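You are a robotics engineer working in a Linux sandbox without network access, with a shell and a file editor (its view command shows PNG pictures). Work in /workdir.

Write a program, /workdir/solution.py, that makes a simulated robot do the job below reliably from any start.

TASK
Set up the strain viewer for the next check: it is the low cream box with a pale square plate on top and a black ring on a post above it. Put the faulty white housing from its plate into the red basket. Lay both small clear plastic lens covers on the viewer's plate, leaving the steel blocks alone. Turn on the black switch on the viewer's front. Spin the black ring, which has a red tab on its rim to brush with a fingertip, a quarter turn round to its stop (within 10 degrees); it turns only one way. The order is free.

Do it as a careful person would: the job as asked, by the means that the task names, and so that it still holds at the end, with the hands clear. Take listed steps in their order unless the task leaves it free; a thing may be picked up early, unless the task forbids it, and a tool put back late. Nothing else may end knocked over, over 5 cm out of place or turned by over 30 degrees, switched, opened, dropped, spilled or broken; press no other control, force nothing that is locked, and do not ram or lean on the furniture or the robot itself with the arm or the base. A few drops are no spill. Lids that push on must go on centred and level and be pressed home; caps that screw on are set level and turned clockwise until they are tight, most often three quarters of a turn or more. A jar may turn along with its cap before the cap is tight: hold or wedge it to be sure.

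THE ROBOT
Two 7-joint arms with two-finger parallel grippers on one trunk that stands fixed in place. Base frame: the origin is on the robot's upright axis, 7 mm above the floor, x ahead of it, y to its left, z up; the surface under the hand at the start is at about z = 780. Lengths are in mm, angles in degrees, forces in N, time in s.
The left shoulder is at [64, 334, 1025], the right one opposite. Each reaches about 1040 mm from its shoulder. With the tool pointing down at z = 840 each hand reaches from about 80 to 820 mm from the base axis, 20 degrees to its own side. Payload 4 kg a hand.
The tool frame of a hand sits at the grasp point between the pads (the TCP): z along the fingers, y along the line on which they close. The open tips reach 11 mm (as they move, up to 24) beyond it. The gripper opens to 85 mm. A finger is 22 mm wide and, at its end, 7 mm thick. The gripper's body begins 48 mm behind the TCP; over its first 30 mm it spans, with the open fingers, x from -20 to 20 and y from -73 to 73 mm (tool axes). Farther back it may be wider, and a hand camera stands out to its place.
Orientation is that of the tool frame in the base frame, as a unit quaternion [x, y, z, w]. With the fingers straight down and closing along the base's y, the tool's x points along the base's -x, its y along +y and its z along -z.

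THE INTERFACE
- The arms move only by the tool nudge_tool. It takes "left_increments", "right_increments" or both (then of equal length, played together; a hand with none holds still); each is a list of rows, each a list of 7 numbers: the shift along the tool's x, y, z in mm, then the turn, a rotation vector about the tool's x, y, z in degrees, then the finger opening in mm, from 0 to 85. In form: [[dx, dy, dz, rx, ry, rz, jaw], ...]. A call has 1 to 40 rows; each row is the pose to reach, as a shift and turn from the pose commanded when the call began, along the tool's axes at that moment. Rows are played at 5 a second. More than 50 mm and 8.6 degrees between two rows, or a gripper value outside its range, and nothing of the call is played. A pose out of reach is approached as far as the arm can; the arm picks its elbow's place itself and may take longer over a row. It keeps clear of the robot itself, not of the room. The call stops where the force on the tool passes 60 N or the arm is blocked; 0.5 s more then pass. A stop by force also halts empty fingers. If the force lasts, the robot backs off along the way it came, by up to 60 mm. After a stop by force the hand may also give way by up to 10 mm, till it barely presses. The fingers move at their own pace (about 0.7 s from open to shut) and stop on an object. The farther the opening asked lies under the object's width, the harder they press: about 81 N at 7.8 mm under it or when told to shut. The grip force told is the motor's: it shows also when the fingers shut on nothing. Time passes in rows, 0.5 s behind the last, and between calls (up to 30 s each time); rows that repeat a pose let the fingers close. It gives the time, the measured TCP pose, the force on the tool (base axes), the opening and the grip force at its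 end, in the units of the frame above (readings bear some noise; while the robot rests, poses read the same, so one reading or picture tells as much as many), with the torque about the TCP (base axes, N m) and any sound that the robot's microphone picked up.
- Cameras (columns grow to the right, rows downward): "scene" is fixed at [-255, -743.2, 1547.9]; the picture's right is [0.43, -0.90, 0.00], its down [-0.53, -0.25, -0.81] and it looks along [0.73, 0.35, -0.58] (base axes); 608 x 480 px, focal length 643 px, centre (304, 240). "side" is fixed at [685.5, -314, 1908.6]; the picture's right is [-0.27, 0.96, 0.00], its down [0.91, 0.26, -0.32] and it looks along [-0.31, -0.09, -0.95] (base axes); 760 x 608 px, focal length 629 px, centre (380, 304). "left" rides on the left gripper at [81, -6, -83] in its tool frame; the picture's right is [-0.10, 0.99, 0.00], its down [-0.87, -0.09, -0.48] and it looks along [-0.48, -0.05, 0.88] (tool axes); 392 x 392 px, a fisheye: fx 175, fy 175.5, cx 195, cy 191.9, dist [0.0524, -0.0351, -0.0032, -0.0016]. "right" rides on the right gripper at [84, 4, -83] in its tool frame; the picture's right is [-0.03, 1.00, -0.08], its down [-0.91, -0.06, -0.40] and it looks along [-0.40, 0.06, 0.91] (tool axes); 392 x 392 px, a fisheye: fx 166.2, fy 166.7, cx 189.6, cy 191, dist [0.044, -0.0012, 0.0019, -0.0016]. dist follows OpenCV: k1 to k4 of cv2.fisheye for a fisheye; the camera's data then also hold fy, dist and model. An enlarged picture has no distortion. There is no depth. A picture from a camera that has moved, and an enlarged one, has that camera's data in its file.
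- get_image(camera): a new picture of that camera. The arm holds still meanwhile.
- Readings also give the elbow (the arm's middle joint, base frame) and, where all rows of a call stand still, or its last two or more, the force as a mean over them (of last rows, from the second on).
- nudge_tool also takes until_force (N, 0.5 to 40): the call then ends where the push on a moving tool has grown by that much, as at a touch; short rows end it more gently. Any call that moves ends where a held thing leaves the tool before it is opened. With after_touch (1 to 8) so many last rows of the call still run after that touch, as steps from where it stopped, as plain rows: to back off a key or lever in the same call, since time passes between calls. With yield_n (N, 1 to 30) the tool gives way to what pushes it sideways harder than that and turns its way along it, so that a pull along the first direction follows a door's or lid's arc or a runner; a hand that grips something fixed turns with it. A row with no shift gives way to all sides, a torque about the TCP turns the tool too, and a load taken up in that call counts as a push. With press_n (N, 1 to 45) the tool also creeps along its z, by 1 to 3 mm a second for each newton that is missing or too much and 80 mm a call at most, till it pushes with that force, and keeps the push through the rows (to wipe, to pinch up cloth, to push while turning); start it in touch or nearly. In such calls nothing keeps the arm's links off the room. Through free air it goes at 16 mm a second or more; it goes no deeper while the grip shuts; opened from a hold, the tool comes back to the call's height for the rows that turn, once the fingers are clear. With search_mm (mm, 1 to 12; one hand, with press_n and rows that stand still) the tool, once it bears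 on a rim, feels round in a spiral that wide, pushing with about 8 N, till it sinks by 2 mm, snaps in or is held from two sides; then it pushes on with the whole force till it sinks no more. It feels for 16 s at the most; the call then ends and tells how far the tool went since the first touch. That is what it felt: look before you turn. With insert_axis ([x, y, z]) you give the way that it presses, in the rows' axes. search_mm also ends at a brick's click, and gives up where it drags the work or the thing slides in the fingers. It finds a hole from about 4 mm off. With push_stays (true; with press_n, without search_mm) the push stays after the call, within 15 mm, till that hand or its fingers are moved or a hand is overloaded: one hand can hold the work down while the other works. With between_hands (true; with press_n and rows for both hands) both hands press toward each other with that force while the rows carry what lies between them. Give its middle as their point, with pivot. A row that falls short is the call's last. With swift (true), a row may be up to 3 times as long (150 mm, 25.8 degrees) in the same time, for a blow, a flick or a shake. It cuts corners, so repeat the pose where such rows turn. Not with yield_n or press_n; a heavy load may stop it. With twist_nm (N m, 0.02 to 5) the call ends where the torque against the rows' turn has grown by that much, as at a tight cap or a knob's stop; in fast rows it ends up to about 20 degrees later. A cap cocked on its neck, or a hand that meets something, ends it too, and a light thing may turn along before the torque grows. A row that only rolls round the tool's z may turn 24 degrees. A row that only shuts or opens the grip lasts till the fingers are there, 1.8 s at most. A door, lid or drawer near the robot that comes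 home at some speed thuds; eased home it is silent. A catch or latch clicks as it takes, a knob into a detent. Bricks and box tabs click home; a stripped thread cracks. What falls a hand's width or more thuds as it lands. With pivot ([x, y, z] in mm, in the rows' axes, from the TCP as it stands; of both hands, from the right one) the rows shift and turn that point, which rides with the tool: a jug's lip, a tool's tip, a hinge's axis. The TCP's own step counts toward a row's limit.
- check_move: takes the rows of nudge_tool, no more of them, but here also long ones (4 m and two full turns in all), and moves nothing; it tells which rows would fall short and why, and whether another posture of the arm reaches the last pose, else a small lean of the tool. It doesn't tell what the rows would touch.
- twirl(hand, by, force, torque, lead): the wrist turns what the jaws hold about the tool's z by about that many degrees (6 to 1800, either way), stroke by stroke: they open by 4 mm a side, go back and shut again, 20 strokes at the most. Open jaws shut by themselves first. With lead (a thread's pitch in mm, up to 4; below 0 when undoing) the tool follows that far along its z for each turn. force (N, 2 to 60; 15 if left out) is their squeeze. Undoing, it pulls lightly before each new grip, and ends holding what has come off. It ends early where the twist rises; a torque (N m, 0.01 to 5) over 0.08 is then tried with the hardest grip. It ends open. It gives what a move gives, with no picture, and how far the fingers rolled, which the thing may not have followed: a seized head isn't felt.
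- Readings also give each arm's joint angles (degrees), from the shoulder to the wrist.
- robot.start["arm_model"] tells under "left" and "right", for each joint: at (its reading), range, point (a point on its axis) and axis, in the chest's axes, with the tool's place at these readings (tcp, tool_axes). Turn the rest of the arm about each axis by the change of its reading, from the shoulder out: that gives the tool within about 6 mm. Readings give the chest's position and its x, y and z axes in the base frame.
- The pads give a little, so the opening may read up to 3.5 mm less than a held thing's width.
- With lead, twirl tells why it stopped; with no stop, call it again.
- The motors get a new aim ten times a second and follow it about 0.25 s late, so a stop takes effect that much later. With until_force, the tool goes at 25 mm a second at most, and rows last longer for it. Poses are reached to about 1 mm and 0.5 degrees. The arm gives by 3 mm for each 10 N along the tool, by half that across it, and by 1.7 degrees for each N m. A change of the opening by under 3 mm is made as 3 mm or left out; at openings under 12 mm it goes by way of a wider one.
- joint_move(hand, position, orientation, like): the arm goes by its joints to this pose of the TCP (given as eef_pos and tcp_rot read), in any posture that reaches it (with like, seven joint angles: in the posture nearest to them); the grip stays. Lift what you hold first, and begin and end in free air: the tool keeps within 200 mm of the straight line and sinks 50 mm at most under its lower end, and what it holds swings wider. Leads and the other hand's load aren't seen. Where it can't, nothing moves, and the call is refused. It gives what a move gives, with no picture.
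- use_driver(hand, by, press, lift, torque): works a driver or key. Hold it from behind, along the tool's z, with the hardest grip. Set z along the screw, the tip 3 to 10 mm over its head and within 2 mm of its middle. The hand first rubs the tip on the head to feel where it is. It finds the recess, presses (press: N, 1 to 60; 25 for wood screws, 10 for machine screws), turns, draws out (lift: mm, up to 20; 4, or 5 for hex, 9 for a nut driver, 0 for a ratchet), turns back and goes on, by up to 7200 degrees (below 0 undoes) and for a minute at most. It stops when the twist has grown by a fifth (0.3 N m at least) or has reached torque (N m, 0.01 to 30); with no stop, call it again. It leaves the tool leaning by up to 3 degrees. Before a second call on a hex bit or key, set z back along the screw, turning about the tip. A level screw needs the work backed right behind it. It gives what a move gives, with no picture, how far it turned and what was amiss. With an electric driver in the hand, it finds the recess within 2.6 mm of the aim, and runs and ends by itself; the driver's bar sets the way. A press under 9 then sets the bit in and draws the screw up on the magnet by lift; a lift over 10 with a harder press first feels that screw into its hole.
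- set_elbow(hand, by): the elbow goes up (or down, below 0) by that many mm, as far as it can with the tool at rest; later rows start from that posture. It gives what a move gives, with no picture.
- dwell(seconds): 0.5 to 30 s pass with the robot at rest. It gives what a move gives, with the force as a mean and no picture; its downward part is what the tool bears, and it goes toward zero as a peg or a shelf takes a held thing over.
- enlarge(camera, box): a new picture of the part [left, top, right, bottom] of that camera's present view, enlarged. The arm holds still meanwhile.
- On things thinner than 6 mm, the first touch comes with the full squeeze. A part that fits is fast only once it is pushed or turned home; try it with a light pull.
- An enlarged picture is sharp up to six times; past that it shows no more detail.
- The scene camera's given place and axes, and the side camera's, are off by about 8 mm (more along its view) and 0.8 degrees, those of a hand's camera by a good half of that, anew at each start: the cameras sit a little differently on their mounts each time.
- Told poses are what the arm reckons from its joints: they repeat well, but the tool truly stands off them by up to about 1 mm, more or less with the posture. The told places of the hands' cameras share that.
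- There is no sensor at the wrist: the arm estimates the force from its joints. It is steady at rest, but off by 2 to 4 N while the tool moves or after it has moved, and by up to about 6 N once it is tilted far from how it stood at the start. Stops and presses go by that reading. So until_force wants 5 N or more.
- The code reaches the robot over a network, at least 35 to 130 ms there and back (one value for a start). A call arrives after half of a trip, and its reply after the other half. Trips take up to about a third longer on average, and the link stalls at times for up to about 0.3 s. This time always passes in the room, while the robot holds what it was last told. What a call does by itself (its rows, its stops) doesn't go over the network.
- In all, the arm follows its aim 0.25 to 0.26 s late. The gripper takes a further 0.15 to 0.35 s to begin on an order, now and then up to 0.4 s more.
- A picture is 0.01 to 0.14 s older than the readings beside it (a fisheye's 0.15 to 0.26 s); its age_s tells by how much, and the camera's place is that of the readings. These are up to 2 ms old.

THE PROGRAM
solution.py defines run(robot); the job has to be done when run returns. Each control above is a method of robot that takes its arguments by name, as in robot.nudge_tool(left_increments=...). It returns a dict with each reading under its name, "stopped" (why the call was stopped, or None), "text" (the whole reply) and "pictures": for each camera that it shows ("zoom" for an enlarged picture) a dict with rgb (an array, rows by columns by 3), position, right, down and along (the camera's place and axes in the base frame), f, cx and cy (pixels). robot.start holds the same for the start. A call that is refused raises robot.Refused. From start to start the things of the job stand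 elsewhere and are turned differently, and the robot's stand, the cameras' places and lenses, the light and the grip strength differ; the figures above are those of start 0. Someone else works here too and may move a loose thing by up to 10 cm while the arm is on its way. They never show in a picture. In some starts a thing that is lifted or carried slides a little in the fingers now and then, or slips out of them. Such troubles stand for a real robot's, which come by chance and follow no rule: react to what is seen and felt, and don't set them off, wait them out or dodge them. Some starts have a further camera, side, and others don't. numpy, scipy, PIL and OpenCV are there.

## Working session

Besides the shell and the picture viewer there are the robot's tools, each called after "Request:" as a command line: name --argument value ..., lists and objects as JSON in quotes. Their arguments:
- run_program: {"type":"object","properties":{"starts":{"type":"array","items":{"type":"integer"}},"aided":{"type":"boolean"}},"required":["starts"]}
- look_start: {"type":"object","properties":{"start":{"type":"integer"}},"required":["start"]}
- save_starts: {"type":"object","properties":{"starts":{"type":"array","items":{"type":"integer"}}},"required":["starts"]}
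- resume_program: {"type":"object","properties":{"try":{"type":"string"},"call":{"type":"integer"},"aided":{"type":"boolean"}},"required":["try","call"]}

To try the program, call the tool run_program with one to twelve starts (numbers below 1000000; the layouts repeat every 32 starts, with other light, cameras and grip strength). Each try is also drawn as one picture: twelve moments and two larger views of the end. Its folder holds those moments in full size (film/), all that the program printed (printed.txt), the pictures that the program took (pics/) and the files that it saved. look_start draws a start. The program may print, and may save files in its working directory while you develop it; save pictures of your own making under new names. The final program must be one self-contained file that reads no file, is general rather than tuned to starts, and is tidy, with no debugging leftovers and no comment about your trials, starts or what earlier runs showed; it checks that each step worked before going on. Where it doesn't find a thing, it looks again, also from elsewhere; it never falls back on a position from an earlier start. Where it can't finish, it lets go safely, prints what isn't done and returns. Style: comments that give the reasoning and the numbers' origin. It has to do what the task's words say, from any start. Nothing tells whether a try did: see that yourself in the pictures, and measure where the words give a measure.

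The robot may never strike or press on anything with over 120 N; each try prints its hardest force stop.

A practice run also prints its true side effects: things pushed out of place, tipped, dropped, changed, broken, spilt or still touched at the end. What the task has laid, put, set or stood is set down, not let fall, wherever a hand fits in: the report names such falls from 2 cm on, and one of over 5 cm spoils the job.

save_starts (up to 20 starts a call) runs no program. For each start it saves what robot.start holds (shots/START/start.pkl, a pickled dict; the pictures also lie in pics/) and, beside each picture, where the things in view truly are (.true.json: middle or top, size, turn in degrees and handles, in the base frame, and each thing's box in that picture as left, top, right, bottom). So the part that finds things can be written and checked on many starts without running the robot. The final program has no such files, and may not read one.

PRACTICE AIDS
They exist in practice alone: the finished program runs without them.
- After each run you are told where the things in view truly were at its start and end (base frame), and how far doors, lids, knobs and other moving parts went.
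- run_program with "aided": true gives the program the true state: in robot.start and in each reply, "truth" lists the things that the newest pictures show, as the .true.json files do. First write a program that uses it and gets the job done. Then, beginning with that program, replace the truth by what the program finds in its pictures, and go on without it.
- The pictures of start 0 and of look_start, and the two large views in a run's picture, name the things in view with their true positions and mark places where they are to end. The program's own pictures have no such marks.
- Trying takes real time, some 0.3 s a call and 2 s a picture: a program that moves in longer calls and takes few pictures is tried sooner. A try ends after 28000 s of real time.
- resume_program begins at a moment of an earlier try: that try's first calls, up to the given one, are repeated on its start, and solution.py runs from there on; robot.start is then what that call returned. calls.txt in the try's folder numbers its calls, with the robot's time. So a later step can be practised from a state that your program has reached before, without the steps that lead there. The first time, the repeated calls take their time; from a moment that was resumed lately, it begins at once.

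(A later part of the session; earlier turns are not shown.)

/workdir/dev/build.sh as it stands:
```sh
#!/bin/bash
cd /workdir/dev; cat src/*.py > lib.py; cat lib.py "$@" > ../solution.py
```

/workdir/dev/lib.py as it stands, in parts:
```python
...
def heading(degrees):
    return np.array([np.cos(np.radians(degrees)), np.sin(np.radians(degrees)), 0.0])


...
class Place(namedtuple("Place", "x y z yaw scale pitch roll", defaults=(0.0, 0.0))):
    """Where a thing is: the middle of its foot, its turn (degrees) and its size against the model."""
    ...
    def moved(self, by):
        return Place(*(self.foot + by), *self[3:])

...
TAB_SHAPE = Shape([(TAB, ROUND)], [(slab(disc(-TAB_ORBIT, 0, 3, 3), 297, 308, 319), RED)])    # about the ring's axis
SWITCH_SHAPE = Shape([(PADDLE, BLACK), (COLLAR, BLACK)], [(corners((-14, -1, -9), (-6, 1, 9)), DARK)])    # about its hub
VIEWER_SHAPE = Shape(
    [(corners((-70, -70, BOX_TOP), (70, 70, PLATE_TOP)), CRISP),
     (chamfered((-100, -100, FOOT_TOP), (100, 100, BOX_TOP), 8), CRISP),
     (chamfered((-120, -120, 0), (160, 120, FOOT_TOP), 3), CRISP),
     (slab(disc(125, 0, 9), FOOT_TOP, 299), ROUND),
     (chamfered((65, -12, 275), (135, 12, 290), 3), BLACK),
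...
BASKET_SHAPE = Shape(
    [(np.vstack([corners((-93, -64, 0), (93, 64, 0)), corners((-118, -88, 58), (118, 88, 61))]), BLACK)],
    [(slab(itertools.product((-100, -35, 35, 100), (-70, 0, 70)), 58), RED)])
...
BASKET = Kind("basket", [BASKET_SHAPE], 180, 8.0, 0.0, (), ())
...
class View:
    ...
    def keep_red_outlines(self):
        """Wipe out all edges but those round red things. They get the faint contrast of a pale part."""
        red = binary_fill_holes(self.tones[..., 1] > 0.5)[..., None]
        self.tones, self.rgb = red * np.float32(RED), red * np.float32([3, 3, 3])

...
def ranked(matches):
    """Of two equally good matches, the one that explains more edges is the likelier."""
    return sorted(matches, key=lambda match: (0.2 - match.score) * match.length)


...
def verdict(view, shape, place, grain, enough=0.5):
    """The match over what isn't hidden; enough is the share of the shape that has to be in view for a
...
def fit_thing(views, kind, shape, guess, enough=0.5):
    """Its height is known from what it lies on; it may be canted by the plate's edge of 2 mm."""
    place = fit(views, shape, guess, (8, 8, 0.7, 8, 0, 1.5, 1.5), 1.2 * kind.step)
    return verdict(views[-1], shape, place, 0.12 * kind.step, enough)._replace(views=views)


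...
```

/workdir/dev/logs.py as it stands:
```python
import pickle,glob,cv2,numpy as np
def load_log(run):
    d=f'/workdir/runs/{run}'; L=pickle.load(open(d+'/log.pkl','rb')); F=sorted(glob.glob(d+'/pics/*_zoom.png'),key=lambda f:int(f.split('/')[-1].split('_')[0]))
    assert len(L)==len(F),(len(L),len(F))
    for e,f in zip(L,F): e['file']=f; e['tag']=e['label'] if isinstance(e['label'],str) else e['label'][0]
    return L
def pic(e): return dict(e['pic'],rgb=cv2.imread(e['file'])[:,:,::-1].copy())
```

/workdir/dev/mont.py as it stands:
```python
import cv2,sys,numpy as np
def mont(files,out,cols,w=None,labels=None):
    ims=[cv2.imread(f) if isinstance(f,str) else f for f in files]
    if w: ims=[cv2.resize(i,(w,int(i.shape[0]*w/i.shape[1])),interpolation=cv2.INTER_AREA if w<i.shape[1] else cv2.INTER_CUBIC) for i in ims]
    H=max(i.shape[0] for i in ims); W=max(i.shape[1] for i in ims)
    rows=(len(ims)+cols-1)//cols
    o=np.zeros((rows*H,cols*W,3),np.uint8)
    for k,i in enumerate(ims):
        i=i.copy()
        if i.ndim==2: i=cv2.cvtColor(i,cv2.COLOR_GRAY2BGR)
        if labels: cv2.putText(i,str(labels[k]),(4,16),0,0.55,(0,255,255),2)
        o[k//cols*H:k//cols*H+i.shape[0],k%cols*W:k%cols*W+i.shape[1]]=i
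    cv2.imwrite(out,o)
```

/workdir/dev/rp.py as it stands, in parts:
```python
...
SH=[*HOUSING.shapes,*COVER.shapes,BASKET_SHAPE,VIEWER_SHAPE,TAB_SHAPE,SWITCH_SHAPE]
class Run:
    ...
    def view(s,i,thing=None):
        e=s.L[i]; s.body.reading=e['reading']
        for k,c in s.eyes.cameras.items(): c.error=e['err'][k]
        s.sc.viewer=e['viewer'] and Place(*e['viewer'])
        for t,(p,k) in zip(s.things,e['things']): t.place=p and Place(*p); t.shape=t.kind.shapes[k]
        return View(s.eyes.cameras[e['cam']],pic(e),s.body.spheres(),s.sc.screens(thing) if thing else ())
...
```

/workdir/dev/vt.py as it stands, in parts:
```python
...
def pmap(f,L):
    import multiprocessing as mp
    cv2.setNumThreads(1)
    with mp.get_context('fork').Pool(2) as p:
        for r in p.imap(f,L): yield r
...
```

```bash
cd /workdir/dev; export OMP_NUM_THREADS=1 OPENBLAS_NUM_THREADS=1; ./build.sh dbg.py; cat bb.py; echo ------; cat fz.py | head -60; echo -----; cat rp.py; echo ----; cat dbg.py; echo ---; cat ck.sh
```

```text
from rp import *
def one(run):
    try: r=Run(run)
    except Exception as e: return []
    n=int(run.split('start')[1]); T=truth(n%32); tv=true_viewer(T); tb=true_place(T,'reject basket'); out=[]
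    idx=[i for i,e in enumerate(r.L) if e.get('best') and SH[e['best'][1]] is BASKET_SHAPE and e['best'][0]>.2][:5]
    for i in idx:
        v=r.view(i,r.sc.basket); sc=r.sc; v.keep_red_outlines()
        if 'reject basket' in r.L[i]['T'] and 0: tp=true_place(r.L[i]['T'],'reject basket')
        else: tp=Place(*sc.viewer.to_base(tv.to_model(tb.foot)),tb.yaw-tv.yaw+sc.viewer.yaw,sc.viewer.scale)
        sh=v.shows(v.outline(BASKET_SHAPE,tp,200)[0]).mean()
        rg=np.random.default_rng(i); res=[]
        m0=fit_thing([v],BASKET,BASKET_SHAPE,tp)
        for k in range(2):
            feet=sc.possible_feet(sc.basket,tp.foot+[*rg.uniform(-20,20,2),0]+BASKET.step*grid((-7,-7,0),(7,7,0),1))
            t0=time.process_time(); M=thing_matches(v,BASKET,feet,sc.viewer.scale)
            if M: m=M[0]; res.append((m.score,np.linalg.norm(m.place.foot-tp.foot),abs(wrap(m.place.yaw-tp.yaw,180))))
            else: res.append((0,0,0))
        out.append((run,i,v.camera.name,sh,m0.score,np.linalg.norm(m0.place.foot-tp.foot),res))
    return out
R=[d.split('/')[-1] for d in sorted(glob.glob('/workdir/runs/01[567]_*'))]
A=[x for o in pmap(one,R) for x in o]
bad=0; miss=0; E=[]
for run,i,c,sh,s0,e0,res in A:
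    b=any(s>LIKELY and (e>6 or y>2) for s,e,y in res); m=sh>.5 and any(s<LIKELY for s,e,y in res); bad+=b; miss+=m
    E+=[(s,e,y) for s,e,y in res if s>LIKELY]
    if b or m: print(run,i,c,f'{sh:.2f} {s0:.2f} {e0:.1f}',np.array(res).ravel())
print(len(A),'bad',bad,'miss',miss,np.percentile(E,[10,50,90,100],axis=0))
------
"""fuzz the eyes with odd camera poses and pictures"""
import sys,traceback,warnings,time,collections
from rp import *
warnings.simplefilter('error')
r=Run('029_start228'); rg=np.random.default_rng(int(sys.argv[1])); last=len(r.L)-1
files=[e['file'] for e in r.L if 'file' in e]
def enlarge(camera,box):
    c=r.eyes.cameras[camera]; told=c.arm.read_pose(r.body.reading)@c.arm.camera if c.arm else c.told
    assert 0<=box[0]<box[2]<=c.size[0] and 0<=box[1]<box[3]<=c.size[1],box
    p=(corners(box[:2],box[2:])-c.centre)/c.focal
    if c.arm: a=np.linalg.norm(p,axis=1,keepdims=True); p=unit(p)*np.tan(np.minimum(a,1.3))
    lo,hi=p.min(0),p.max(0); f=(c.size/(hi-lo)).min(); size=np.maximum((f*(hi-lo)).astype(int),16)
    k=rg.integers(6)
    rgb=cv2.resize(cv2.imread(files[rg.integers(len(files))])[...,::-1],tuple(size.tolist())) if k>2 else np.full((*size[::-1],3),[(0,0,0),(255,255,255),(200,20,20)][k],np.uint8)
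    return dict(rgb=rgb,position=told[:3,3],right=told[:3,0],down=told[:3,1],along=told[:3,2],f=f,cx=-lo[0]*f,cy=-lo[1]*f)
r.body.enlarge=enlarge; t0=time.time(); seen=collections.Counter(); n=0
while time.time()-t0<float(sys.argv[2]):
    r.view(last); arm=r.body.arms[rg.integers(2)]; r.eyes.work_with(arm); r.eyes.viewer_sightings=[]
    for t in r.things: t.views=()
    t=r.things[rg.integers(4)]; c=(t.place or r.sc.viewer).foot
    eye=c+rg.normal(0,1,3)*rg.choice([10,40,150,400])+rg.choice([0,30,100,300])*EZ
    R=Rotation.random(random_state=rg.integers(1e9)).as_matrix()
    if rg.random()<.6: z=unit(c-eye+rg.normal(0,20,3)); R=tool_pose(unit(np.cross(z,rg.normal(0,1,3))),z,eye)[:3,:3]
    tool=pose(R,eye)@np.linalg.inv(arm.camera)
    r.body.reading={**r.body.reading,arm.hand+'_eef_pos':tool[:3,3],arm.hand+'_tcp_rot':Rotation.from_matrix(tool[:3,:3]).as_quat()}
    e=r.eyes; n+=1
    calls=dict(confirm=lambda:t.place and e.confirm(t),near=lambda:t.place and e.find_near(t,e.hand),viewer=lambda:e.measure_viewer(e.hand,10),switch=e.switch_turn,ring=e.ring_turn,sq=lambda:e.matches_around(t,e.hand,c+[*rg.normal(0,200,2),0],35))
    for name in rg.permutation(list(calls))[:3]:
        try: calls[name]()
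        except Exception as x:
            tb=traceback.extract_tb(x.__traceback__); key=(name,repr(x)[:80],[f'{f.name}:{f.lineno}' for f in tb][-4:].__str__())
            if not seen[key]: print(key,t.kind.name,np.round(eye-c),flush=True)
            seen[key]+=1
print(n,'cases',sum(seen.values()),'errors')
-----
"""replay helpers for logs of the camera-driven program"""
from vt import *
SH=[*HOUSING.shapes,*COVER.shapes,BASKET_SHAPE,VIEWER_SHAPE,TAB_SHAPE,SWITCH_SHAPE]
class Run:
    def __init__(s,run):
        d=glob.glob(f'/workdir/runs/{run}')[0]; D=pickle.load(open(d+'/log.pkl','rb')); s.L=D['log']; s.start=D['start']; s.name=run
        F=sorted(glob.glob(d+'/pics/*_zoom.png'),key=lambda f:int(f.split('/')[-1].split('_')[0]))
        for e,f in zip(s.L,F): e['file']=f
        s.body=Body(s); s.eyes=Eyes(s.body); s.sc=s.eyes.scene; s.sc.doubt=0; s.things=[s.sc.basket,s.sc.housing,*s.sc.covers]
    def view(s,i,thing=None):
        e=s.L[i]; s.body.reading=e['reading']
        for k,c in s.eyes.cameras.items(): c.error=e['err'][k]
        s.sc.viewer=e['viewer'] and Place(*e['viewer'])
        for t,(p,k) in zip(s.things,e['things']): t.place=p and Place(*p); t.shape=t.kind.shapes[k]
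        return View(s.eyes.cameras[e['cam']],pic(e),s.body.spheres(),s.sc.screens(thing) if thing else ())
    def show(s,i,size=380):
        v=s.view(i); b=s.L[i].get('best')
        return draw(v,[(SH[b[1]],Place(*b[2]))] if b else [],size,f'{s.name[9:]}/{i} {b[0] if b else 0:.2f}')
if __name__=='__main__':
    I=[]
    for a in sys.argv[1:]:
        run,idx=a.split(':'); r=Run(run); I+=[r.show(int(i)) for i in idx.split(',')]
    mont(I,'m1.png',4)
----


# ---- development tracing ----
import pickle, time
def run(robot):
    np.set_printoptions(precision=1,suppress=True,linewidth=200)
    body=Body(robot); eyes=Eyes(body); job=Job(body,eyes); sc=eyes.scene; LOG=[]; out=open('trace.txt','w'); G=globals()
    T={t['name']:t for t in robot.start.get('truth',[])}
    def say(*a): print(f"{body.reading['time']:.0f} #{len(LOG)-1}",*a,file=out,flush=True)
    class R:
        Refused=robot.Refused
        def __getattr__(s,n): return getattr(robot,n)
        def enlarge(s,camera,box):
            r=robot.enlarge(camera=camera,box=box); T.update({t['name']:t for t in r.get('truth',[])})
            LOG.append(dict(cam=camera,label='x',box=box,T=dict(T),reading={k:v for k,v in body.reading.items() if k not in('pictures','truth','text','arm_model')},pic={k:v for k,v in r['pictures']['zoom'].items() if k!='rgb'},
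              err={k:c.error.copy() for k,c in eyes.cameras.items()},viewer=sc.viewer and tuple(sc.viewer),things=[(t.place and tuple(t.place),t.kind.shapes.index(t.shape)) for t in (sc.basket,sc.housing,*sc.covers)]))
            return r
    body.robot=R(); send=body.send
    def logged(c,**a):
        q0=body.reading
        try: r=send(c,**a)
        except Refusal as e: say('refused',c,str(e)[:150]); raise
        if c=='dwell': return r
        Q=body.reading; H=a.get('hand') or [k for k in a if 'incr' in k][0].split('_')[0]
        dq=np.abs(np.array(a['like'])-Q[H+'_joint angles']).max() if 'like' in a else 0
        snd=[l for l in Q['text'].split('\n') if 'sound' in l or 'out of reach' in l]
        if r or dq>8 or snd or np.linalg.norm(Q[H+'_ft_force'])>9: say('  !',c,r and r[:90],'F',Q[H+'_ft_force'],'w',Q[H+'_width'],'dq',round(dq),snd)
        if dq>14: say('  like',np.round(a['like']).astype(int),'got',np.round(Q[H+'_joint angles']).astype(int),'from',np.round(q0[H+'_joint angles']).astype(int))
        return r
    body.send=logged
    SH=[*HOUSING.shapes,*COVER.shapes,BASKET_SHAPE,VIEWER_SHAPE,TAB_SHAPE,SWITCH_SHAPE]
    S=[]; fs=first_sure
    def fs2(batches,least=LIKELY):
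        def each():
            for b in batches:
                b=ranked(b)
                if b: S.append(round(float(b[0].score),2)); LOG[-1]['best']=(b[0].score,SH.index(b[0].shape),tuple(b[0].place))
                yield b
        return fs(each(),least)
    G['first_sure']=fs2
    av=align_viewer
    def av2(*a):
        m=av(*a); S.append(round(float(m.score),2)); return m
    G['align_viewer']=av2
    ft=fit_thing; FT=[]
    def ft2(*a):
        m=ft(*a); FT.append(round(float(m.score),2)); LOG[-1]['best']=(m.score,SH.index(m.shape),tuple(m.place)); return m
    G['fit_thing']=ft2
    def err(t):
        if not t.place: return ''
        s=f"{t.kind.name[:4]} at {sc.viewer.to_model(t.place.foot)} yaw {(t.place.yaw-sc.viewer.yaw)%360:.0f} sh {t.kind.shapes.index(t.shape)}"
        C=[d for n,d in T.items() if t.kind.name in n]
        if C:
            d=min(C,key=lambda d:np.linalg.norm(t.place.foot[:2]-d['centre'][:2])); p=t.kind.period
            s+=f" ERR {t.place.foot-[*d['centre'][:2],d['foot_top_z'][0]]} {(t.place.yaw-d['yaw']+p/2)%p-p/2:.1f} tilt {d['tilt']}"
        return s
    def verr():
        v=sc.viewer
        if not v or 'reject basket' not in T: return ''
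        st=T['strain viewer stage']; return f"ERR {v.to_base([0,0,92])-st['top']} {(v.yaw-st['yaw']+90)%360-180:.1f} {v.scale-T['reject basket']['size'][0]/236:.3f}"
    def wrap(o,name,info):
        f=getattr(o,name)
        def g(*a):
            i,j=len(S),len(FT); t0=time.process_time(); r=f(*a); Z=S[i:]; say(name,info(r,*a),(Z if len(Z)<6 else f'{len(Z)} tiles {sorted(Z)[::-1][:4]}') or FT[j:] or '',f'cpu {time.process_time()-t0:.0f}'); return r
        setattr(o,name,g)
    for n in('find_near','find_anywhere','confirm'): wrap(eyes,n,lambda r,t,*a:f'{bool(r)} {err(t)}')
    wrap(eyes,'find_viewer',lambda r:f'{r} {verr()}')
    wrap(eyes,'measure_viewer',lambda r,c,d:f'{r} {c.name} {np.array(sc.viewer[:4])} {sc.viewer.scale:.3f} {verr()} cam {c.error}')
    for n in('switch_turn','ring_turn'): wrap(eyes,n,lambda r:f"{r and round(r,1)} true {[T[k]['now'] for k in T if 'now' in T[k]]}")
    wrap(job,'plan_transfer',lambda r,t,s:r and f'{r.cost:.1f} tilt {np.degrees(np.arccos(-r.grip.take[2,2])):.0f} w {r.grip.width:.0f}')
    wrap(job,'plan_push',lambda r,t:sc.viewer.to_model(r[1].foot))
    wrap(job,'stroke',lambda r,*a:f'{r:.1f}')
    wrap(body,'set_jaw',lambda r,arm,o:f'{o:.1f} {body.width(arm)}')
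    try: job.run()
    finally: pickle.dump(dict(log=LOG,start={k:v for k,v in robot.start.items()}),open('log.pkl','wb')); out.close()
---
#!/bin/bash
# anomalies in the traces of a run
for d in /workdir/runs/$1*; do echo "== $(basename $d)"; grep -E "refused|  !" $d/trace.txt | grep -v -E "nudge_tool None F|stopped in row (9|10|11) " | cut -c1-170 | head -${2:-8}; grep -E "find_viewer|plan_push|find_anywhere False|_turn" $d/trace.txt | cut -d' ' -f3- | sed 's/ true \[\]//; s/ cpu.*//; s/find_viewer True//' | tr '\n' ';' | cut -c1-420; echo; done
```

```bash
cd /workdir/dev; export OMP_NUM_THREADS=1 OPENBLAS_NUM_THREADS=1; time timeout 550 python3 bb.py 2>&1 | tail -20; cat sw.py; cat vt.py
```

```text
015_start65 98 right 0.92 0.32 1.8 [0.29 1.74 0.25 0.29 1.74 0.25]
015_start66 22 right 0.74 0.47 6.8 [0.49 6.48 0.32 0.49 6.35 0.32]
015_start66 23 right 0.74 0.44 6.4 [0.44 6.17 0.22 0.44 6.24 0.24]
015_start66 76 right 0.74 0.46 6.7 [0.47 6.34 0.4  0.47 6.33 0.4 ]
015_start68 47 right 0.61 0.31 2.5 [0.31 4.35 1.06 0.31 2.48 1.33]
015_start69 40 right 0.96 0.36 4.3 [0.37 4.23 0.85 0.37 4.18 0.85]
015_start75 31 right 1.00 0.36 3.2 [0.36 3.23 0.72 0.36 3.2  0.72]
015_start77 10 right 1.00 0.62 7.5 [0.64 8.69 0.34 0.63 8.37 0.41]
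016_start103 20 right 1.00 0.37 0.9 [0.34 0.78 0.22 0.36 0.87 0.2 ]
016_start103 33 right 1.00 0.36 2.2 [0.36 2.07 0.6  0.37 2.14 0.57]
017_start49 22 right 0.94 0.80 16.0 [ 0.8  15.98  3.51  0.77 17.56  3.35]
017_start49 890 scene 0.90 0.37 12.8 [ 0.37 12.89  4.84  0.37 12.86  4.83]
017_start49 892 scene 0.90 0.43 13.9 [ 0.43 13.93  5.04  0.44 13.89  5.04]
017_start52 10 right 0.95 0.39 1.1 [0.68 7.13 4.85 0.67 7.53 5.15]
017_start52 11 right 0.95 0.40 3.0 [0.36 1.72 0.55 0.36 1.93 0.55]
017_start53 10 right 0.85 0.66 2.8 [0.68 6.32 4.87 0.68 4.9  3.88]
112 bad 8 miss 9 [[ 0.42  0.89  0.09]
 [ 0.58  2.46  0.46]
 [ 0.82  4.83  1.21]
 [ 0.95 17.56  5.15]]
from rp import *
from scipy.optimize import minimize
D=[]
for d in sorted(glob.glob('/workdir/runs/01[5-8]_*')+glob.glob('/workdir/runs/024_*')):
    run=d.split('/')[-1]
    try: r=Run(run)
    except Exception: continue
    last=None
    for i,e in enumerate(r.L):
        b=e.get('best')
        if b and SH[b[1]] is SWITCH_SHAPE and 'file' in e:
            r=Run(run) if last is not None else r
            v=r.view(i); V=r.sc.viewer; v.screens=[(VIEWER_SHAPE,V)]
            if last is not None and np.linalg.norm(last-v.eye)<2: continue
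            last=v.eye; turn=0 if b[2][6]<0 else 90
            D.append((run,i,v,Place(*V.to_base(SWITCH_HUB),V.yaw,V.scale,0,turn-45),b[0]))
print(len(D))
def shape(p):
    R0,R1,x1,x0,x2=p
    C=np.vstack([slab(disc(0,0,R1),x0),slab(disc(0,0,R0),x1,x2)])[:,[2,0,1]]
    return Shape([(PADDLE,BLACK),(C,BLACK)],[(corners((-14,-1,-9),(-6,1,9)),DARK)])
def ev(p):
    s=shape(p); M=[verdict(v,s,fit([v],s,pl,(2,2,2,0,0,0,15),2,pl),.4) for _,_,v,pl,_ in D]
    return np.array([(m.score,m.place.roll-d[3].roll) for m,d in zip(M,D)])
if __name__=='__main__':
  P=[(10.7,10.7,1,0,8)]+[(R0,R1,x1,x0,x2) for R0 in (11.5,12,12.5) for R1,x1,x0 in ((R0,1,0),(R0-2,2,0),(R0-2,4,2),(R0-1,3,2)) for x2 in (6,8)]
  for p,A in zip(P,pmap(ev,P)): print(p,np.percentile(A[:,0],[0,10,50]),np.abs(A[:,1]).max().round(1))
"""vision test helpers"""
import sys,time,json,glob,os,pickle
from truths import truth,start
from logs import load_log,pic
from mont import mont
exec(open('lib.py').read())
RUNS=['007_start%d'%i for i in range(1,7)]+['013_start%d'%i for i in (7,25,27,22,33,37,8,9,15,21,29,32)]
def true_viewer(T):
    s=T['reject basket']['size'][0]/236; st=T['strain viewer stage']
    return Place(*st['top'][:2],st['top'][2]-92*s,st['yaw']+90,s)
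def true_place(T,n):
    d=T[n]; return Place(*d['centre'][:2],d['foot_top_z'][0],d['yaw'],true_viewer(T).scale)
class R0:
    def __init__(s,n): s.start=start(n)
def rig(n):
    body=Body(R0(n)); arms={a.hand:a for a in body.arms}
    return body,{k:Camera(k,p,arms.get(k)) for k,p in body.reading['pictures'].items()}
def robot_spheres(body,reading):
    return np.vstack([a.outline(reading,np.vstack([finger_spheres(w:=min(reading[a.hand+'_width'],85)),body_spheres(w,a.camera)])) for a in body.arms])
def draw(v,pairs,size=None,text=None):
    im=np.ascontiguousarray(v.rgb[:,:,::-1].astype(np.uint8)); k=size/im.shape[1] if size else 1
    im=cv2.resize(im,None,fx=k,fy=k,interpolation=cv2.INTER_AREA if k<1 else cv2.INTER_CUBIC)
    for (sh,p),c in zip(pairs,[(0,255,0),(255,0,255),(255,128,0),(0,0,255)]*9):
        P,_=v.outline(sh,p,int(80+sh.size.max()*1.5)); ok=v.shows(P)
        for u,o in zip((v.pixels(P)+.5)*k,ok):
            if abs(u).max()<5000: cv2.circle(im,(int(u[0]),int(u[1])),1 if o else 0,c,-1)
    if text: cv2.putText(im,text,(3,14),0,.5,(0,0,255),2)
    return im
def wrap(a,p=360): return (a+p/2)%p-p/2
def pmap(f,L):
    import multiprocessing as mp
    cv2.setNumThreads(1)
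    with mp.get_context('fork').Pool(2) as p:
        for r in p.imap(f,L): yield r
np.set_printoptions(precision=2,suppress=True,linewidth=200)
real	0m22.174s
user	0m41.498s
sys	0m0.549s
```

```bash
cd /workdir/dev; export OMP_NUM_THREADS=1 OPENBLAS_NUM_THREADS=1; cat > rs.py <<'E'
"""re-score logged matches with the present matcher"""
from rp import *
import collections
def one(run):
    try: r=Run(run)
    except Exception: return []
    out=[]
    for i,e in enumerate(r.L):
        b=e.get('best')
        if not b or 'file' not in e or b[0]<.25: continue
        sh,pl=SH[b[1]],Place(*b[2])
        if sh is BASKET_SHAPE:
            v=r.view(i,r.sc.basket); v.keep_red_outlines(); s=verdict(v,sh,pl,.12*BASKET.step).score; k='basket'
        elif sh in (SWITCH_SHAPE,TAB_SHAPE):
            v=r.view(i); v.screens=[(VIEWER_SHAPE,r.sc.viewer)]; s=verdict(v,sh,pl,.4).score; k='switch' if sh is SWITCH_SHAPE else 'tab'
        elif sh is VIEWER_SHAPE:
            v=r.view(i); s=verdict(v,sh,pl,.8).score; k='viewer'
        else: continue
        out.append((k+' '+('scene' if e['cam']=='scene' else 'hand'),run,i,b[0],s))
    return out
R=[d.split('/')[-1] for p in sys.argv[1:] for d in sorted(glob.glob(f'/workdir/runs/{p}_*'))]
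A=collections.defaultdict(list)
for o in pmap(one,R):
    for k,run,i,a,b in o: A[k].append((a,b,run,i))
for k,L in sorted(A.items()):
    a=np.array([x[:2] for x in L]); print(k,len(a),'old',np.percentile(a[:,0],[0,10,50]),'new',np.percentile(a[:,1],[0,10,50]),'diff',np.percentile(a[:,1]-a[:,0],[0,10,50,90]))
    print('   worst',[(x[2],x[3],round(x[0],2),round(float(x[1]),2)) for x in sorted(L,key=lambda x:x[1])[:3]])
E
time python3 rs.py 024 027 029 030
```

```text
basket hand 152 old [0.25 0.31 0.57] new [0.05 0.26 0.44] diff [-0.44 -0.2  -0.04  0.  ]
   worst [('029_start224', 10, np.float64(0.43), 0.05), ('027_start222', 10, np.float64(0.33), 0.1), ('029_start219', 107, np.float64(0.4), 0.14)]
basket scene 69 old [0.27 0.57 0.71] new [0.2  0.47 0.6 ] diff [-0.2  -0.15 -0.06 -0.01]
   worst [('024_start135', 11, np.float64(0.31), 0.2), ('030_start218', 13, np.float64(0.27), 0.26), ('029_start212', 38, np.float64(0.5), 0.37)]
switch hand 122 old [0.36 0.48 0.66] new [0.23 0.5  0.72] diff [-0.14 -0.03 -0.    0.1 ]
   worst [('024_start159', 109, np.float64(0.37), 0.23), ('024_start159', 112, np.float64(0.38), 0.24), ('024_start158', 80, np.float64(0.36), 0.26)]
tab hand 56 old [0.29 0.49 0.77] new [0.17 0.49 0.79] diff [-0.12 -0.    0.    0.02]
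   worst [('027_start206', 107, np.float64(0.29), 0.17), ('029_start229', 72, np.float64(0.33), 0.31), ('027_start203', 67, np.float64(0.36), 0.34)]
tab scene 71 old [0.61 0.73 0.82] new [0.62 0.74 0.83] diff [-0.01  0.    0.    0.01]
   worst [('024_start158', 85, np.float64(0.61), 0.62), ('029_start213', 133, np.float64(0.66), 0.67), ('029_start229', 73, np.float64(0.69), 0.7)]
viewer hand 1 old [0.36 0.36 0.36] new [0.32 0.32 0.32] diff [-0.04 -0.04 -0.04 -0.04]
   worst [('027_start209', 13, np.float64(0.36), 0.32)]
viewer scene 43 old [0.29 0.52 0.64] new [0.24 0.51 0.64] diff [-0.05 -0.01 -0.    0.01]
   worst [('027_start209', 1, np.float64(0.29), 0.24), ('030_start218', 1, np.float64(0.47), 0.47), ('029_start239', 1, np.float64(0.5), 0.49)]
real	0m14.360s
user	0m25.852s
sys	0m1.946s
```

```bash
cd /workdir/dev; export OMP_NUM_THREADS=1 OPENBLAS_NUM_THREADS=1; (python3 fz.py 11 200 > fz1.txt 2>&1 &) ; python3 fz.py 12 200 > fz2.txt 2>&1; sleep 5; cat fz1.txt fz2.txt; cat fake.py; cat st.py
```

```text
Exception ignored in: <_io.FileIO name='/workdir/runs/029_start228/log.pkl' mode='rb' closefd=True>
Traceback (most recent call last):
  File "/workdir/dev/rp.py", line 6, in __init__
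    d=glob.glob(f'/workdir/runs/{run}')[0]; D=pickle.load(open(d+'/log.pkl','rb')); s.L=D['log']; s.start=D['start']; s.name=run
ResourceWarning: unclosed file <_io.BufferedReader name='/workdir/runs/029_start228/log.pkl'>
(np.str_('viewer'), "RuntimeWarning('Mean of empty slice.')", "['_ureduce:3914', '_median:4073', 'mean:3860', '_mean:124']") housing [-0. 11. -3.]
191 cases 4 errors
Exception ignored in: <_io.FileIO name='/workdir/runs/029_start228/log.pkl' mode='rb' closefd=True>
Traceback (most recent call last):
  File "/workdir/dev/rp.py", line 6, in __init__
    d=glob.glob(f'/workdir/runs/{run}')[0]; D=pickle.load(open(d+'/log.pkl','rb')); s.L=D['log']; s.start=D['start']; s.name=run
ResourceWarning: unclosed file <_io.BufferedReader name='/workdir/runs/029_start228/log.pkl'>
(np.str_('viewer'), "RuntimeWarning('Mean of empty slice.')", "['_ureduce:3914', '_median:4073', 'mean:3860', '_mean:124']") housing [  7.  -7. -13.]
173 cases 5 errors
"""kinematic stand-in for the robot and the eyes, to test the planning offline"""
import sys,copy,time
from truths import truth,start
exec(open('lib.py').read())
class Fake:
    class Refused(Exception): pass
    def __init__(s,n):
        s.start=start(n); s.T=truth(n); s.arms={h:Arm(h,s.start) for h in('left','right')}
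        s.q={h:a.read_joints(s.start) for h,a in s.arms.items()}; s.w=dict(left=85,right=85); s.t=0; s.held=None
    def reply(s):
        r=dict(stopped=None,text='',time=round(s.t))
        for h,a in s.arms.items():
            P=a.forward(s.q[h])[0][0]; r.update({h+'_eef_pos':P[:3,3],h+'_tcp_rot':Rotation.from_matrix(P[:3,:3]).as_quat(),h+'_joint angles':np.degrees(s.q[h]),h+'_width':s.w[h],h+'_ft_force':[0,0,0]})
        return r
    def joint_move(s,hand,position,orientation,like):
        s.t+=.8+np.abs(np.degrees(s.q[hand])-like).max()/20; s.q[hand]=np.radians(like); return s.reply()
    def nudge_tool(s,until_force=None,**k):
        (key,rows),=k.items(); h=key.split('_')[0]; a=s.arms[h]; P=a.forward(s.q[h])[0][0]; s.t+=.5+.2*len(rows)
        for r in rows:
            G=P@pose(Rotation.from_rotvec(r[3:6],degrees=True).as_matrix(),r[:3]); q,ok=a.follow(s.q[h][None],G[None]); s.q[h]=q[0]
            if not ok[0] or a.slack(q)[0]<0: print('  FAKE: out of reach')
        s.w[h]=r[6]; return s.reply()
class FakeEyes:
    hand=fixed=None
    def __init__(s,R,body):
        s.body=body; s.scene=c=Scene(); T=R.T; k=T['reject basket']['size'][0]/236; st=T['strain viewer stage']
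        c.viewer=Place(*st['top'][:2],st['top'][2]-92*k,st['yaw']+90,k); s.sw=s.ri=0
        for t,n in {c.housing:'faulty housing',c.basket:'reject basket',c.covers[0]:'sample lens cover',c.covers[1]:'dull lens cover'}.items():
            d=T[n]; t.place=Place(*d['centre'][:2],d['foot_top_z'][0],d['yaw'],k); t.shape=t.kind.shapes[int(d['tilt']>90)]
    def work_with(s,arm): s.arm=arm
    def __getattr__(s,n): return lambda *a:True
    def switch_turn(s): return s.sw if faces_switch(s.scene.viewer,(s.body.tool(s.arm)@s.arm.camera)[:3,3]) else None
    def ring_turn(s): s.scene.ring_turn=s.ri; return s.ri
def fake_run(n,seed=None):
    R=Fake(n); body=Body(R); eyes=FakeEyes(R,body); job=Job(body,eyes); sc=eyes.scene; notes=[]
    if seed is not None:
        rg=np.random.default_rng(seed+100*n); sc.doubt=0
        for t in (sc.housing,*sc.covers):
            if seed>=10: t.shape=t.kind.shapes[-1]
            for _ in range(50):
                p=sc.resting(t,t.place.moved(rg.uniform(30,100)*heading(rg.uniform(0,360)))._replace(yaw=rg.uniform(-180,180)))
                if sc.is_free(t,p,8): t.place=p; break
        sc.doubt=60
    job.holding=lambda: R.held is not None
    sj=body.set_jaw
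    def set_jaw(arm,o):
        R.held=1 if job.way_out and o<body.jaw[arm] and o>0 else None
        return sj(arm,o)
    body.set_jaw=set_jaw
    where=[(*np.round(sc.viewer.to_model(t.place.foot)[:2]).astype(int).tolist(),round(t.place.yaw-sc.viewer.yaw)) for t in (sc.housing,*sc.covers)]
    wc=job.work_control
    def work(read,strokes,opening,touch):
        def st(a,b):
            setattr(eyes,'sw' if opening else 'ri',90); return strokes(a,b)
        return wc(read,st,opening,touch)
    job.work_control=work
    pt=job.plan_transfer
    def plan(t,spots):
        r=pt(t,spots); notes.append(t.kind.name[0]+(f'{r.cost:.0f}' if r else '-')); return r
    job.plan_transfer=plan
    t0=time.time(); job.run(); print('  LAYOUT',n,seed,where,*notes,'sim',round(R.t),'cpu',round(time.time()-t0),flush=True)
if __name__=='__main__':
    for a in sys.argv[1:]:
        fake_run(*map(int,a.split(':')))
"""offline stress test: can the planner get one thing from an odd place to its goal?  st.py mode first last [seed]"""
import sys,time,io,contextlib
src=open('fake.py').read().split("def fake_run")[0]; exec(src)
def setup(n):
    R=Fake(n); body=Body(R); eyes=FakeEyes(R,body); job=Job(body,eyes); sc=eyes.scene; sc.doubt=0
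    job.arm,job.idle=sorted(body.arms,key=lambda a:np.linalg.norm(a.shoulder-sc.viewer.foot)); eyes.work_with(job.arm)
    job.park_idle_arm(); return job
def case(job,mode,k,rg):
    sc=job.scene; t=(sc.housing,*sc.covers)[k]
    if k: sc.housing.place=sc.basket_spots()[48][0]
    if mode=='same':
        t.place=t.place.moved([*rg.normal(0,1,2),0])._replace(yaw=t.place.yaw+rg.normal(0,1)); return t
    for _ in range(300):
        if mode=='move': p=t.place.moved(rg.uniform(45,100)*heading(rg.uniform(0,360)))
        elif mode=='near':
            t.shape=t.kind.shapes[rg.choice([0,0,1,2] if k==0 else [0,1])]; a=(rg.uniform(60,170),rg.uniform(150,320),rg.uniform(-20,100))[k]
            p=t.place._replace(yaw=rg.uniform(-180,180)); p=p.moved(sc.viewer.to_base(rg.uniform(120,250)*heading(a))-p.foot)
        else:
            t.shape=t.kind.shapes[rg.choice([0,0,1,2] if k==0 else [0,1])] if mode=='fall' else t.kind.shapes[-1-rg.integers(2)]
            p=t.place._replace(yaw=rg.uniform(-180,180)); p=p.moved(sc.viewer.to_base([rg.uniform(-215,280),rg.uniform(-250,300),0])-p.foot)
        q=sc.resting(t,p)
        if mode=='move' and abs(q.z-p.z)>5: continue
        if sc.is_free(t,q,2) and not sc.in_basket(q): t.place=q; break
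    return t
def solve(job,t,spots):
    sc=job.scene; notes=''
    for _ in range(5):
        if job.plan_transfer(t,spots): return notes+'T'
        op=sc.open_spots(t)
        if tr:=job.plan_transfer(t,op):
            o=job.put_options(t,tr.grip,op)[0]; f=o.stroke.poses[-1]@np.linalg.inv(tr.grip.put)
            t.place=sc.resting(t,Place(*f[:3,3],np.degrees(np.arctan2(f[1,0],f[0,0])),t.place.scale)); t.shape=tr.grip.laid; notes+='r'; continue
        try: t.place=job.plan_push(t)[1]; notes+='p'
        except Trouble: return notes+'X'
    return notes+'X'
def build(mode,n,k,seed):
    job=setup(n); t=case(job,mode,k,np.random.default_rng([n,k,seed])); return job,t,(job.scene.plate_spots() if k else job.scene.basket_spots())
if __name__=='__main__':
    mode=sys.argv[1]; seed=int(sys.argv[4]) if len(sys.argv)>4 else 0
    for n in range(int(sys.argv[2]),int(sys.argv[3])):
        for k in range(3):
            job,t,spots=build(mode,n,k,seed); sc=job.scene
            w=(*np.round(sc.viewer.to_model(t.place.foot)).astype(int).tolist(),round(t.place.yaw-sc.viewer.yaw)%360,t.kind.shapes.index(t.shape)); d=np.linalg.norm((t.place.foot-job.arm.shoulder)[:2])
            t0=time.time(); r=solve(job,t,spots); print(mode,n,k,seed,r,w,'reach',round(d),'cpu',round(time.time()-t0),flush=True)
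```

```bash
cd /workdir/dev; export OMP_NUM_THREADS=1 OPENBLAS_NUM_THREADS=1; cat > rs2.py <<'E'
from rp import *
import collections
GR=(.96,1.3,1.7,2.2)
def one(run):
    try: r=Run(run)
    except Exception: return []
    out=[]
    for i,e in enumerate(r.L):
        b=e.get('best')
        if not b or 'file' not in e or b[0]<.25: continue
        sh,pl=SH[b[1]],Place(*b[2])
        if sh is BASKET_SHAPE:
            v=r.view(i,r.sc.basket); v.keep_red_outlines(); s=[verdict(v,sh,pl,g).score for g in GR]; k='basket'
            rg=np.random.default_rng(i)
            # wrong beliefs: moved by 25..100 mm
            w=[]
            for j in range(4):
                p=fit_thing([v],BASKET,sh,pl.moved(rg.uniform(25,100)*heading(rg.uniform(0,360)))).place
                if np.linalg.norm(p.foot-pl.foot)>12: w.append([verdict(v,sh,p,g).score for g in GR])
            if w: out.append(('wrong '+('scene' if e['cam']=='scene' else 'hand'),run,i,[0,*np.max(w,0)]))
        elif sh in (SWITCH_SHAPE,TAB_SHAPE):
            v=r.view(i); v.screens=[(VIEWER_SHAPE,r.sc.viewer)]; k='switch' if sh is SWITCH_SHAPE else 'tab'
            r.eyes.views=lambda *a:[v]; r.eyes.hand=v.camera
            got=[]
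            G=globals(); import vt
            fs=vt.first_sure; vt.first_sure=lambda B,least=0:(got.append(ranked([m for b in B for m in b])),None)[1]
            (r.eyes.switch_turn if k=='switch' else r.eyes.ring_turn)(); vt.first_sure=fs
            if not got or not got[0]: continue
            m=got[0][0]; s=[verdict(v,sh,m.place,g).score for g in (.4,.5,.63,.8)]
        else: continue
        out.append((k+' '+('scene' if e['cam']=='scene' else 'hand'),run,i,[b[0],*s]))
    return out
R=[d.split('/')[-1] for p in sys.argv[1:] for d in sorted(glob.glob(f'/workdir/runs/{p}_*'))]
A=collections.defaultdict(list)
for o in pmap(one,R):
    for k,run,i,s in o: A[k].append((s,run,i))
for k,L in sorted(A.items()):
    a=np.array([x[0] for x in L]); print(k,len(a)); print(np.percentile(a,[0,10,50,90,100],axis=0).T)
    print('   worst',[(x[1],x[2],np.round(x[0],2).tolist()) for x in sorted(L,key=lambda x:x[0][3]*(-1 if 'wrong' in k else 1))[:3]])
E
time python3 rs2.py 024 027 029 030
```

```text
basket hand 152
[[0.25 0.31 0.57 0.8  0.95]
 [0.05 0.26 0.44 0.78 0.95]
 [0.05 0.28 0.47 0.8  0.97]
 [0.05 0.29 0.5  0.8  0.98]
 [0.05 0.31 0.55 0.8  0.98]]
   worst [('029_start224', 10, [0.43, 0.05, 0.05, 0.05, 0.05]), ('027_start222', 10, [0.33, 0.1, 0.1, 0.1, 0.1]), ('024_start156', 10, [0.59, 0.16, 0.16, 0.16, 0.16])]
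basket scene 69
[[0.27 0.57 0.71 0.9  0.97]
 [0.2  0.47 0.6  0.86 0.97]
 [0.2  0.48 0.64 0.88 0.98]
 [0.2  0.51 0.68 0.88 0.98]
 [0.2  0.55 0.73 0.89 0.98]]
   worst [('024_start135', 11, [0.31, 0.2, 0.2, 0.2, 0.2]), ('030_start218', 13, [0.27, 0.26, 0.26, 0.26, 0.26]), ('029_start212', 38, [0.5, 0.37, 0.42, 0.45, 0.49])]
switch hand 122
[[0.36 0.48 0.66 0.79 0.83]
 [0.42 0.52 0.72 0.79 0.83]
 [0.44 0.5  0.69 0.78 0.83]
 [0.44 0.49 0.68 0.77 0.84]
 [0.43 0.48 0.65 0.74 0.82]]
   worst [('027_start143', 83, [0.45, 0.42, 0.44, 0.44, 0.45]), ('030_start218', 141, [0.48, 0.46, 0.47, 0.46, 0.43]), ('024_start131', 124, [0.39, 0.52, 0.49, 0.46, 0.46])]
tab hand 56
[[0.29 0.49 0.77 0.89 0.92]
 [0.17 0.49 0.79 0.9  0.94]
 [0.17 0.49 0.81 0.91 0.97]
 [0.18 0.5  0.8  0.91 0.97]
 [0.18 0.56 0.79 0.91 0.97]]
   worst [('027_start206', 107, [0.29, 0.17, 0.17, 0.18, 0.18]), ('029_start229', 72, [0.33, 0.31, 0.3, 0.28, 0.26]), ('027_start203', 67, [0.36, 0.34, 0.34, 0.34, 0.34])]
tab scene 71
[[0.61 0.73 0.82 0.91 0.95]
 [0.62 0.74 0.83 0.91 0.95]
 [0.64 0.77 0.86 0.92 0.95]
 [0.69 0.82 0.88 0.94 0.96]
 [0.66 0.8  0.88 0.94 0.96]]
   worst [('030_start215', 58, [0.72, 0.73, 0.7, 0.69, 0.67]), ('024_start158', 85, [0.61, 0.62, 0.64, 0.69, 0.75]), ('030_start228', 63, [0.72, 0.73, 0.74, 0.72, 0.67])]
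wrong hand 152
[[ 0.    0.    0.    0.    0.  ]
 [-0.02  0.    0.13  0.26  0.39]
 [-0.02  0.    0.13  0.26  0.39]
 [-0.02  0.    0.13  0.25  0.39]
 [-0.02  0.    0.13  0.28  0.39]]
   worst [('029_start224', 10, [0.0, 0.39, 0.39, 0.39, 0.39]), ('029_start219', 11, [0.0, 0.36, 0.37, 0.38, 0.39]), ('024_start155', 12, [0.0, 0.36, 0.37, 0.37, 0.37])]
wrong scene 69
[[ 0.    0.    0.    0.    0.  ]
 [-0.01 -0.    0.07  0.18  0.28]
 [-0.01 -0.    0.07  0.18  0.28]
 [-0.01 -0.    0.07  0.18  0.27]
 [-0.01 -0.01  0.07  0.18  0.27]]
   worst [('029_start226', 69, [0.0, 0.28, 0.28, 0.27, 0.27]), ('027_start203', 62, [0.0, 0.26, 0.25, 0.25, 0.24]), ('029_start229', 11, [0.0, 0.22, 0.22, 0.22, 0.23])]
real	1m3.639s
user	2m2.578s
sys	0m2.039s
```

```bash
cd /workdir/dev; export OMP_NUM_THREADS=1 OPENBLAS_NUM_THREADS=1; python3 rp.py 029_start224:10,11 027_start222:10 024_start156:10 029_start219:107,11 029_start212:38 024_start155:12; diff src_030/60_camera.py src/60_camera.py; grep -n bask ../runs/029_start224/trace.txt ../runs/024_start156/trace.txt ../runs/029_start219/trace.txt | cut -c1-200
```

```text
133c133,134
<         goes to 1 on any edge that stands out of the grain, however faint. Soft shading is taken off."""
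---
>         goes to 1 on any edge that stands out of the grain, however faint. Soft shading is taken off,
>         but only where that lessens the slope: else every strong edge would get a false one on each side."""
136,138c137,141
<             sharp = blur(self.rgb, sigma) - 0.85 * blur(self.rgb, 3 * sigma)
<             slope = cv2.Sobel(sharp, -1, 1, 0) + 1j * cv2.Sobel(sharp, -1, 0, 1)
<             energy = (np.abs(slope) ** 2).sum(2)
---
>             fine, soft = (cv2.Sobel(image, -1, 1, 0) + 1j * cv2.Sobel(image, -1, 0, 1)
>                           for image in (blur(self.rgb, sigma), blur(self.rgb, 3 * sigma)))
>             sharp = fine - 0.85 * soft
>             energies = [(np.abs(slope) ** 2).sum(2) for slope in (fine, sharp)]
>             slope, energy = np.where(np.less(*energies)[..., None], fine, sharp), np.minimum(*energies)
../runs/029_start224/trace.txt:6:32 #15 find_near True bask at [-18.5 319.4   0. ] yaw 144 sh 0 [0.64] cpu 0
../runs/029_start224/trace.txt:7:32 #15 find_anywhere True bask at [-18.5 319.4   0. ] yaw 144 sh 0 [0.43, 0.67, 0.64] cpu 1
../runs/029_start224/trace.txt:14:32 #33 confirm True bask at [-18.8 321.    0.7] yaw 145 sh 0 [0.72] cpu 0
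../runs/029_start224/trace.txt:24:106 #39 confirm True bask at [-19.  320.4   0.1] yaw 145 sh 0 [0.39] cpu 0
../runs/029_start224/trace.txt:59:261 #58 confirm True bask at [-19.3 320.9  -0. ] yaw 145 sh 0 [0.3] cpu 0
../runs/024_start156/trace.txt:7:35 #11 find_near True bask at [-151.8  264.7    0.5] yaw 76 sh 0 [0.55] cpu 0
../runs/024_start156/trace.txt:8:35 #11 find_anywhere True bask at [-151.8  264.7    0.5] yaw 76 sh 0 [0.59, 0.55] cpu 0
../runs/024_start156/trace.txt:15:35 #58 confirm True bask at [-152.   264.2    0.4] yaw 76 sh 0 [0.58] cpu 0
../runs/024_start156/trace.txt:31:155 #70 confirm True bask at [-151.3  263.9   -0.6] yaw 75 sh 0 [0.29] cpu 0
../runs/024_start156/trace.txt:66:298 #88 confirm True bask at [-151.5  263.7   -0.6] yaw 75 sh 0 [0.72] cpu 0
../runs/029_start219/trace.txt:6:31 #11 find_near True bask at [-80.6 255.4   0. ] yaw 127 sh 0 [0.76] cpu 0
../runs/029_start219/trace.txt:7:31 #11 find_anywhere True bask at [-80.6 255.4   0. ] yaw 127 sh 0 [0.73, 0.76] cpu 0
../runs/029_start219/trace.txt:14:31 #77 confirm True bask at [-80.8 255.3   0.2] yaw 127 sh 0 [0.79] cpu 0
../runs/029_start219/trace.txt:32:167 #88 confirm True bask at [-80.2 255.4  -0.7] yaw 127 sh 0 [0.36] cpu 0
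../runs/029_start219/trace.txt:64:300 #107 confirm True bask at [-81.4 255.2  -0.6] yaw 127 sh 0 [0.4] cpu 0
```

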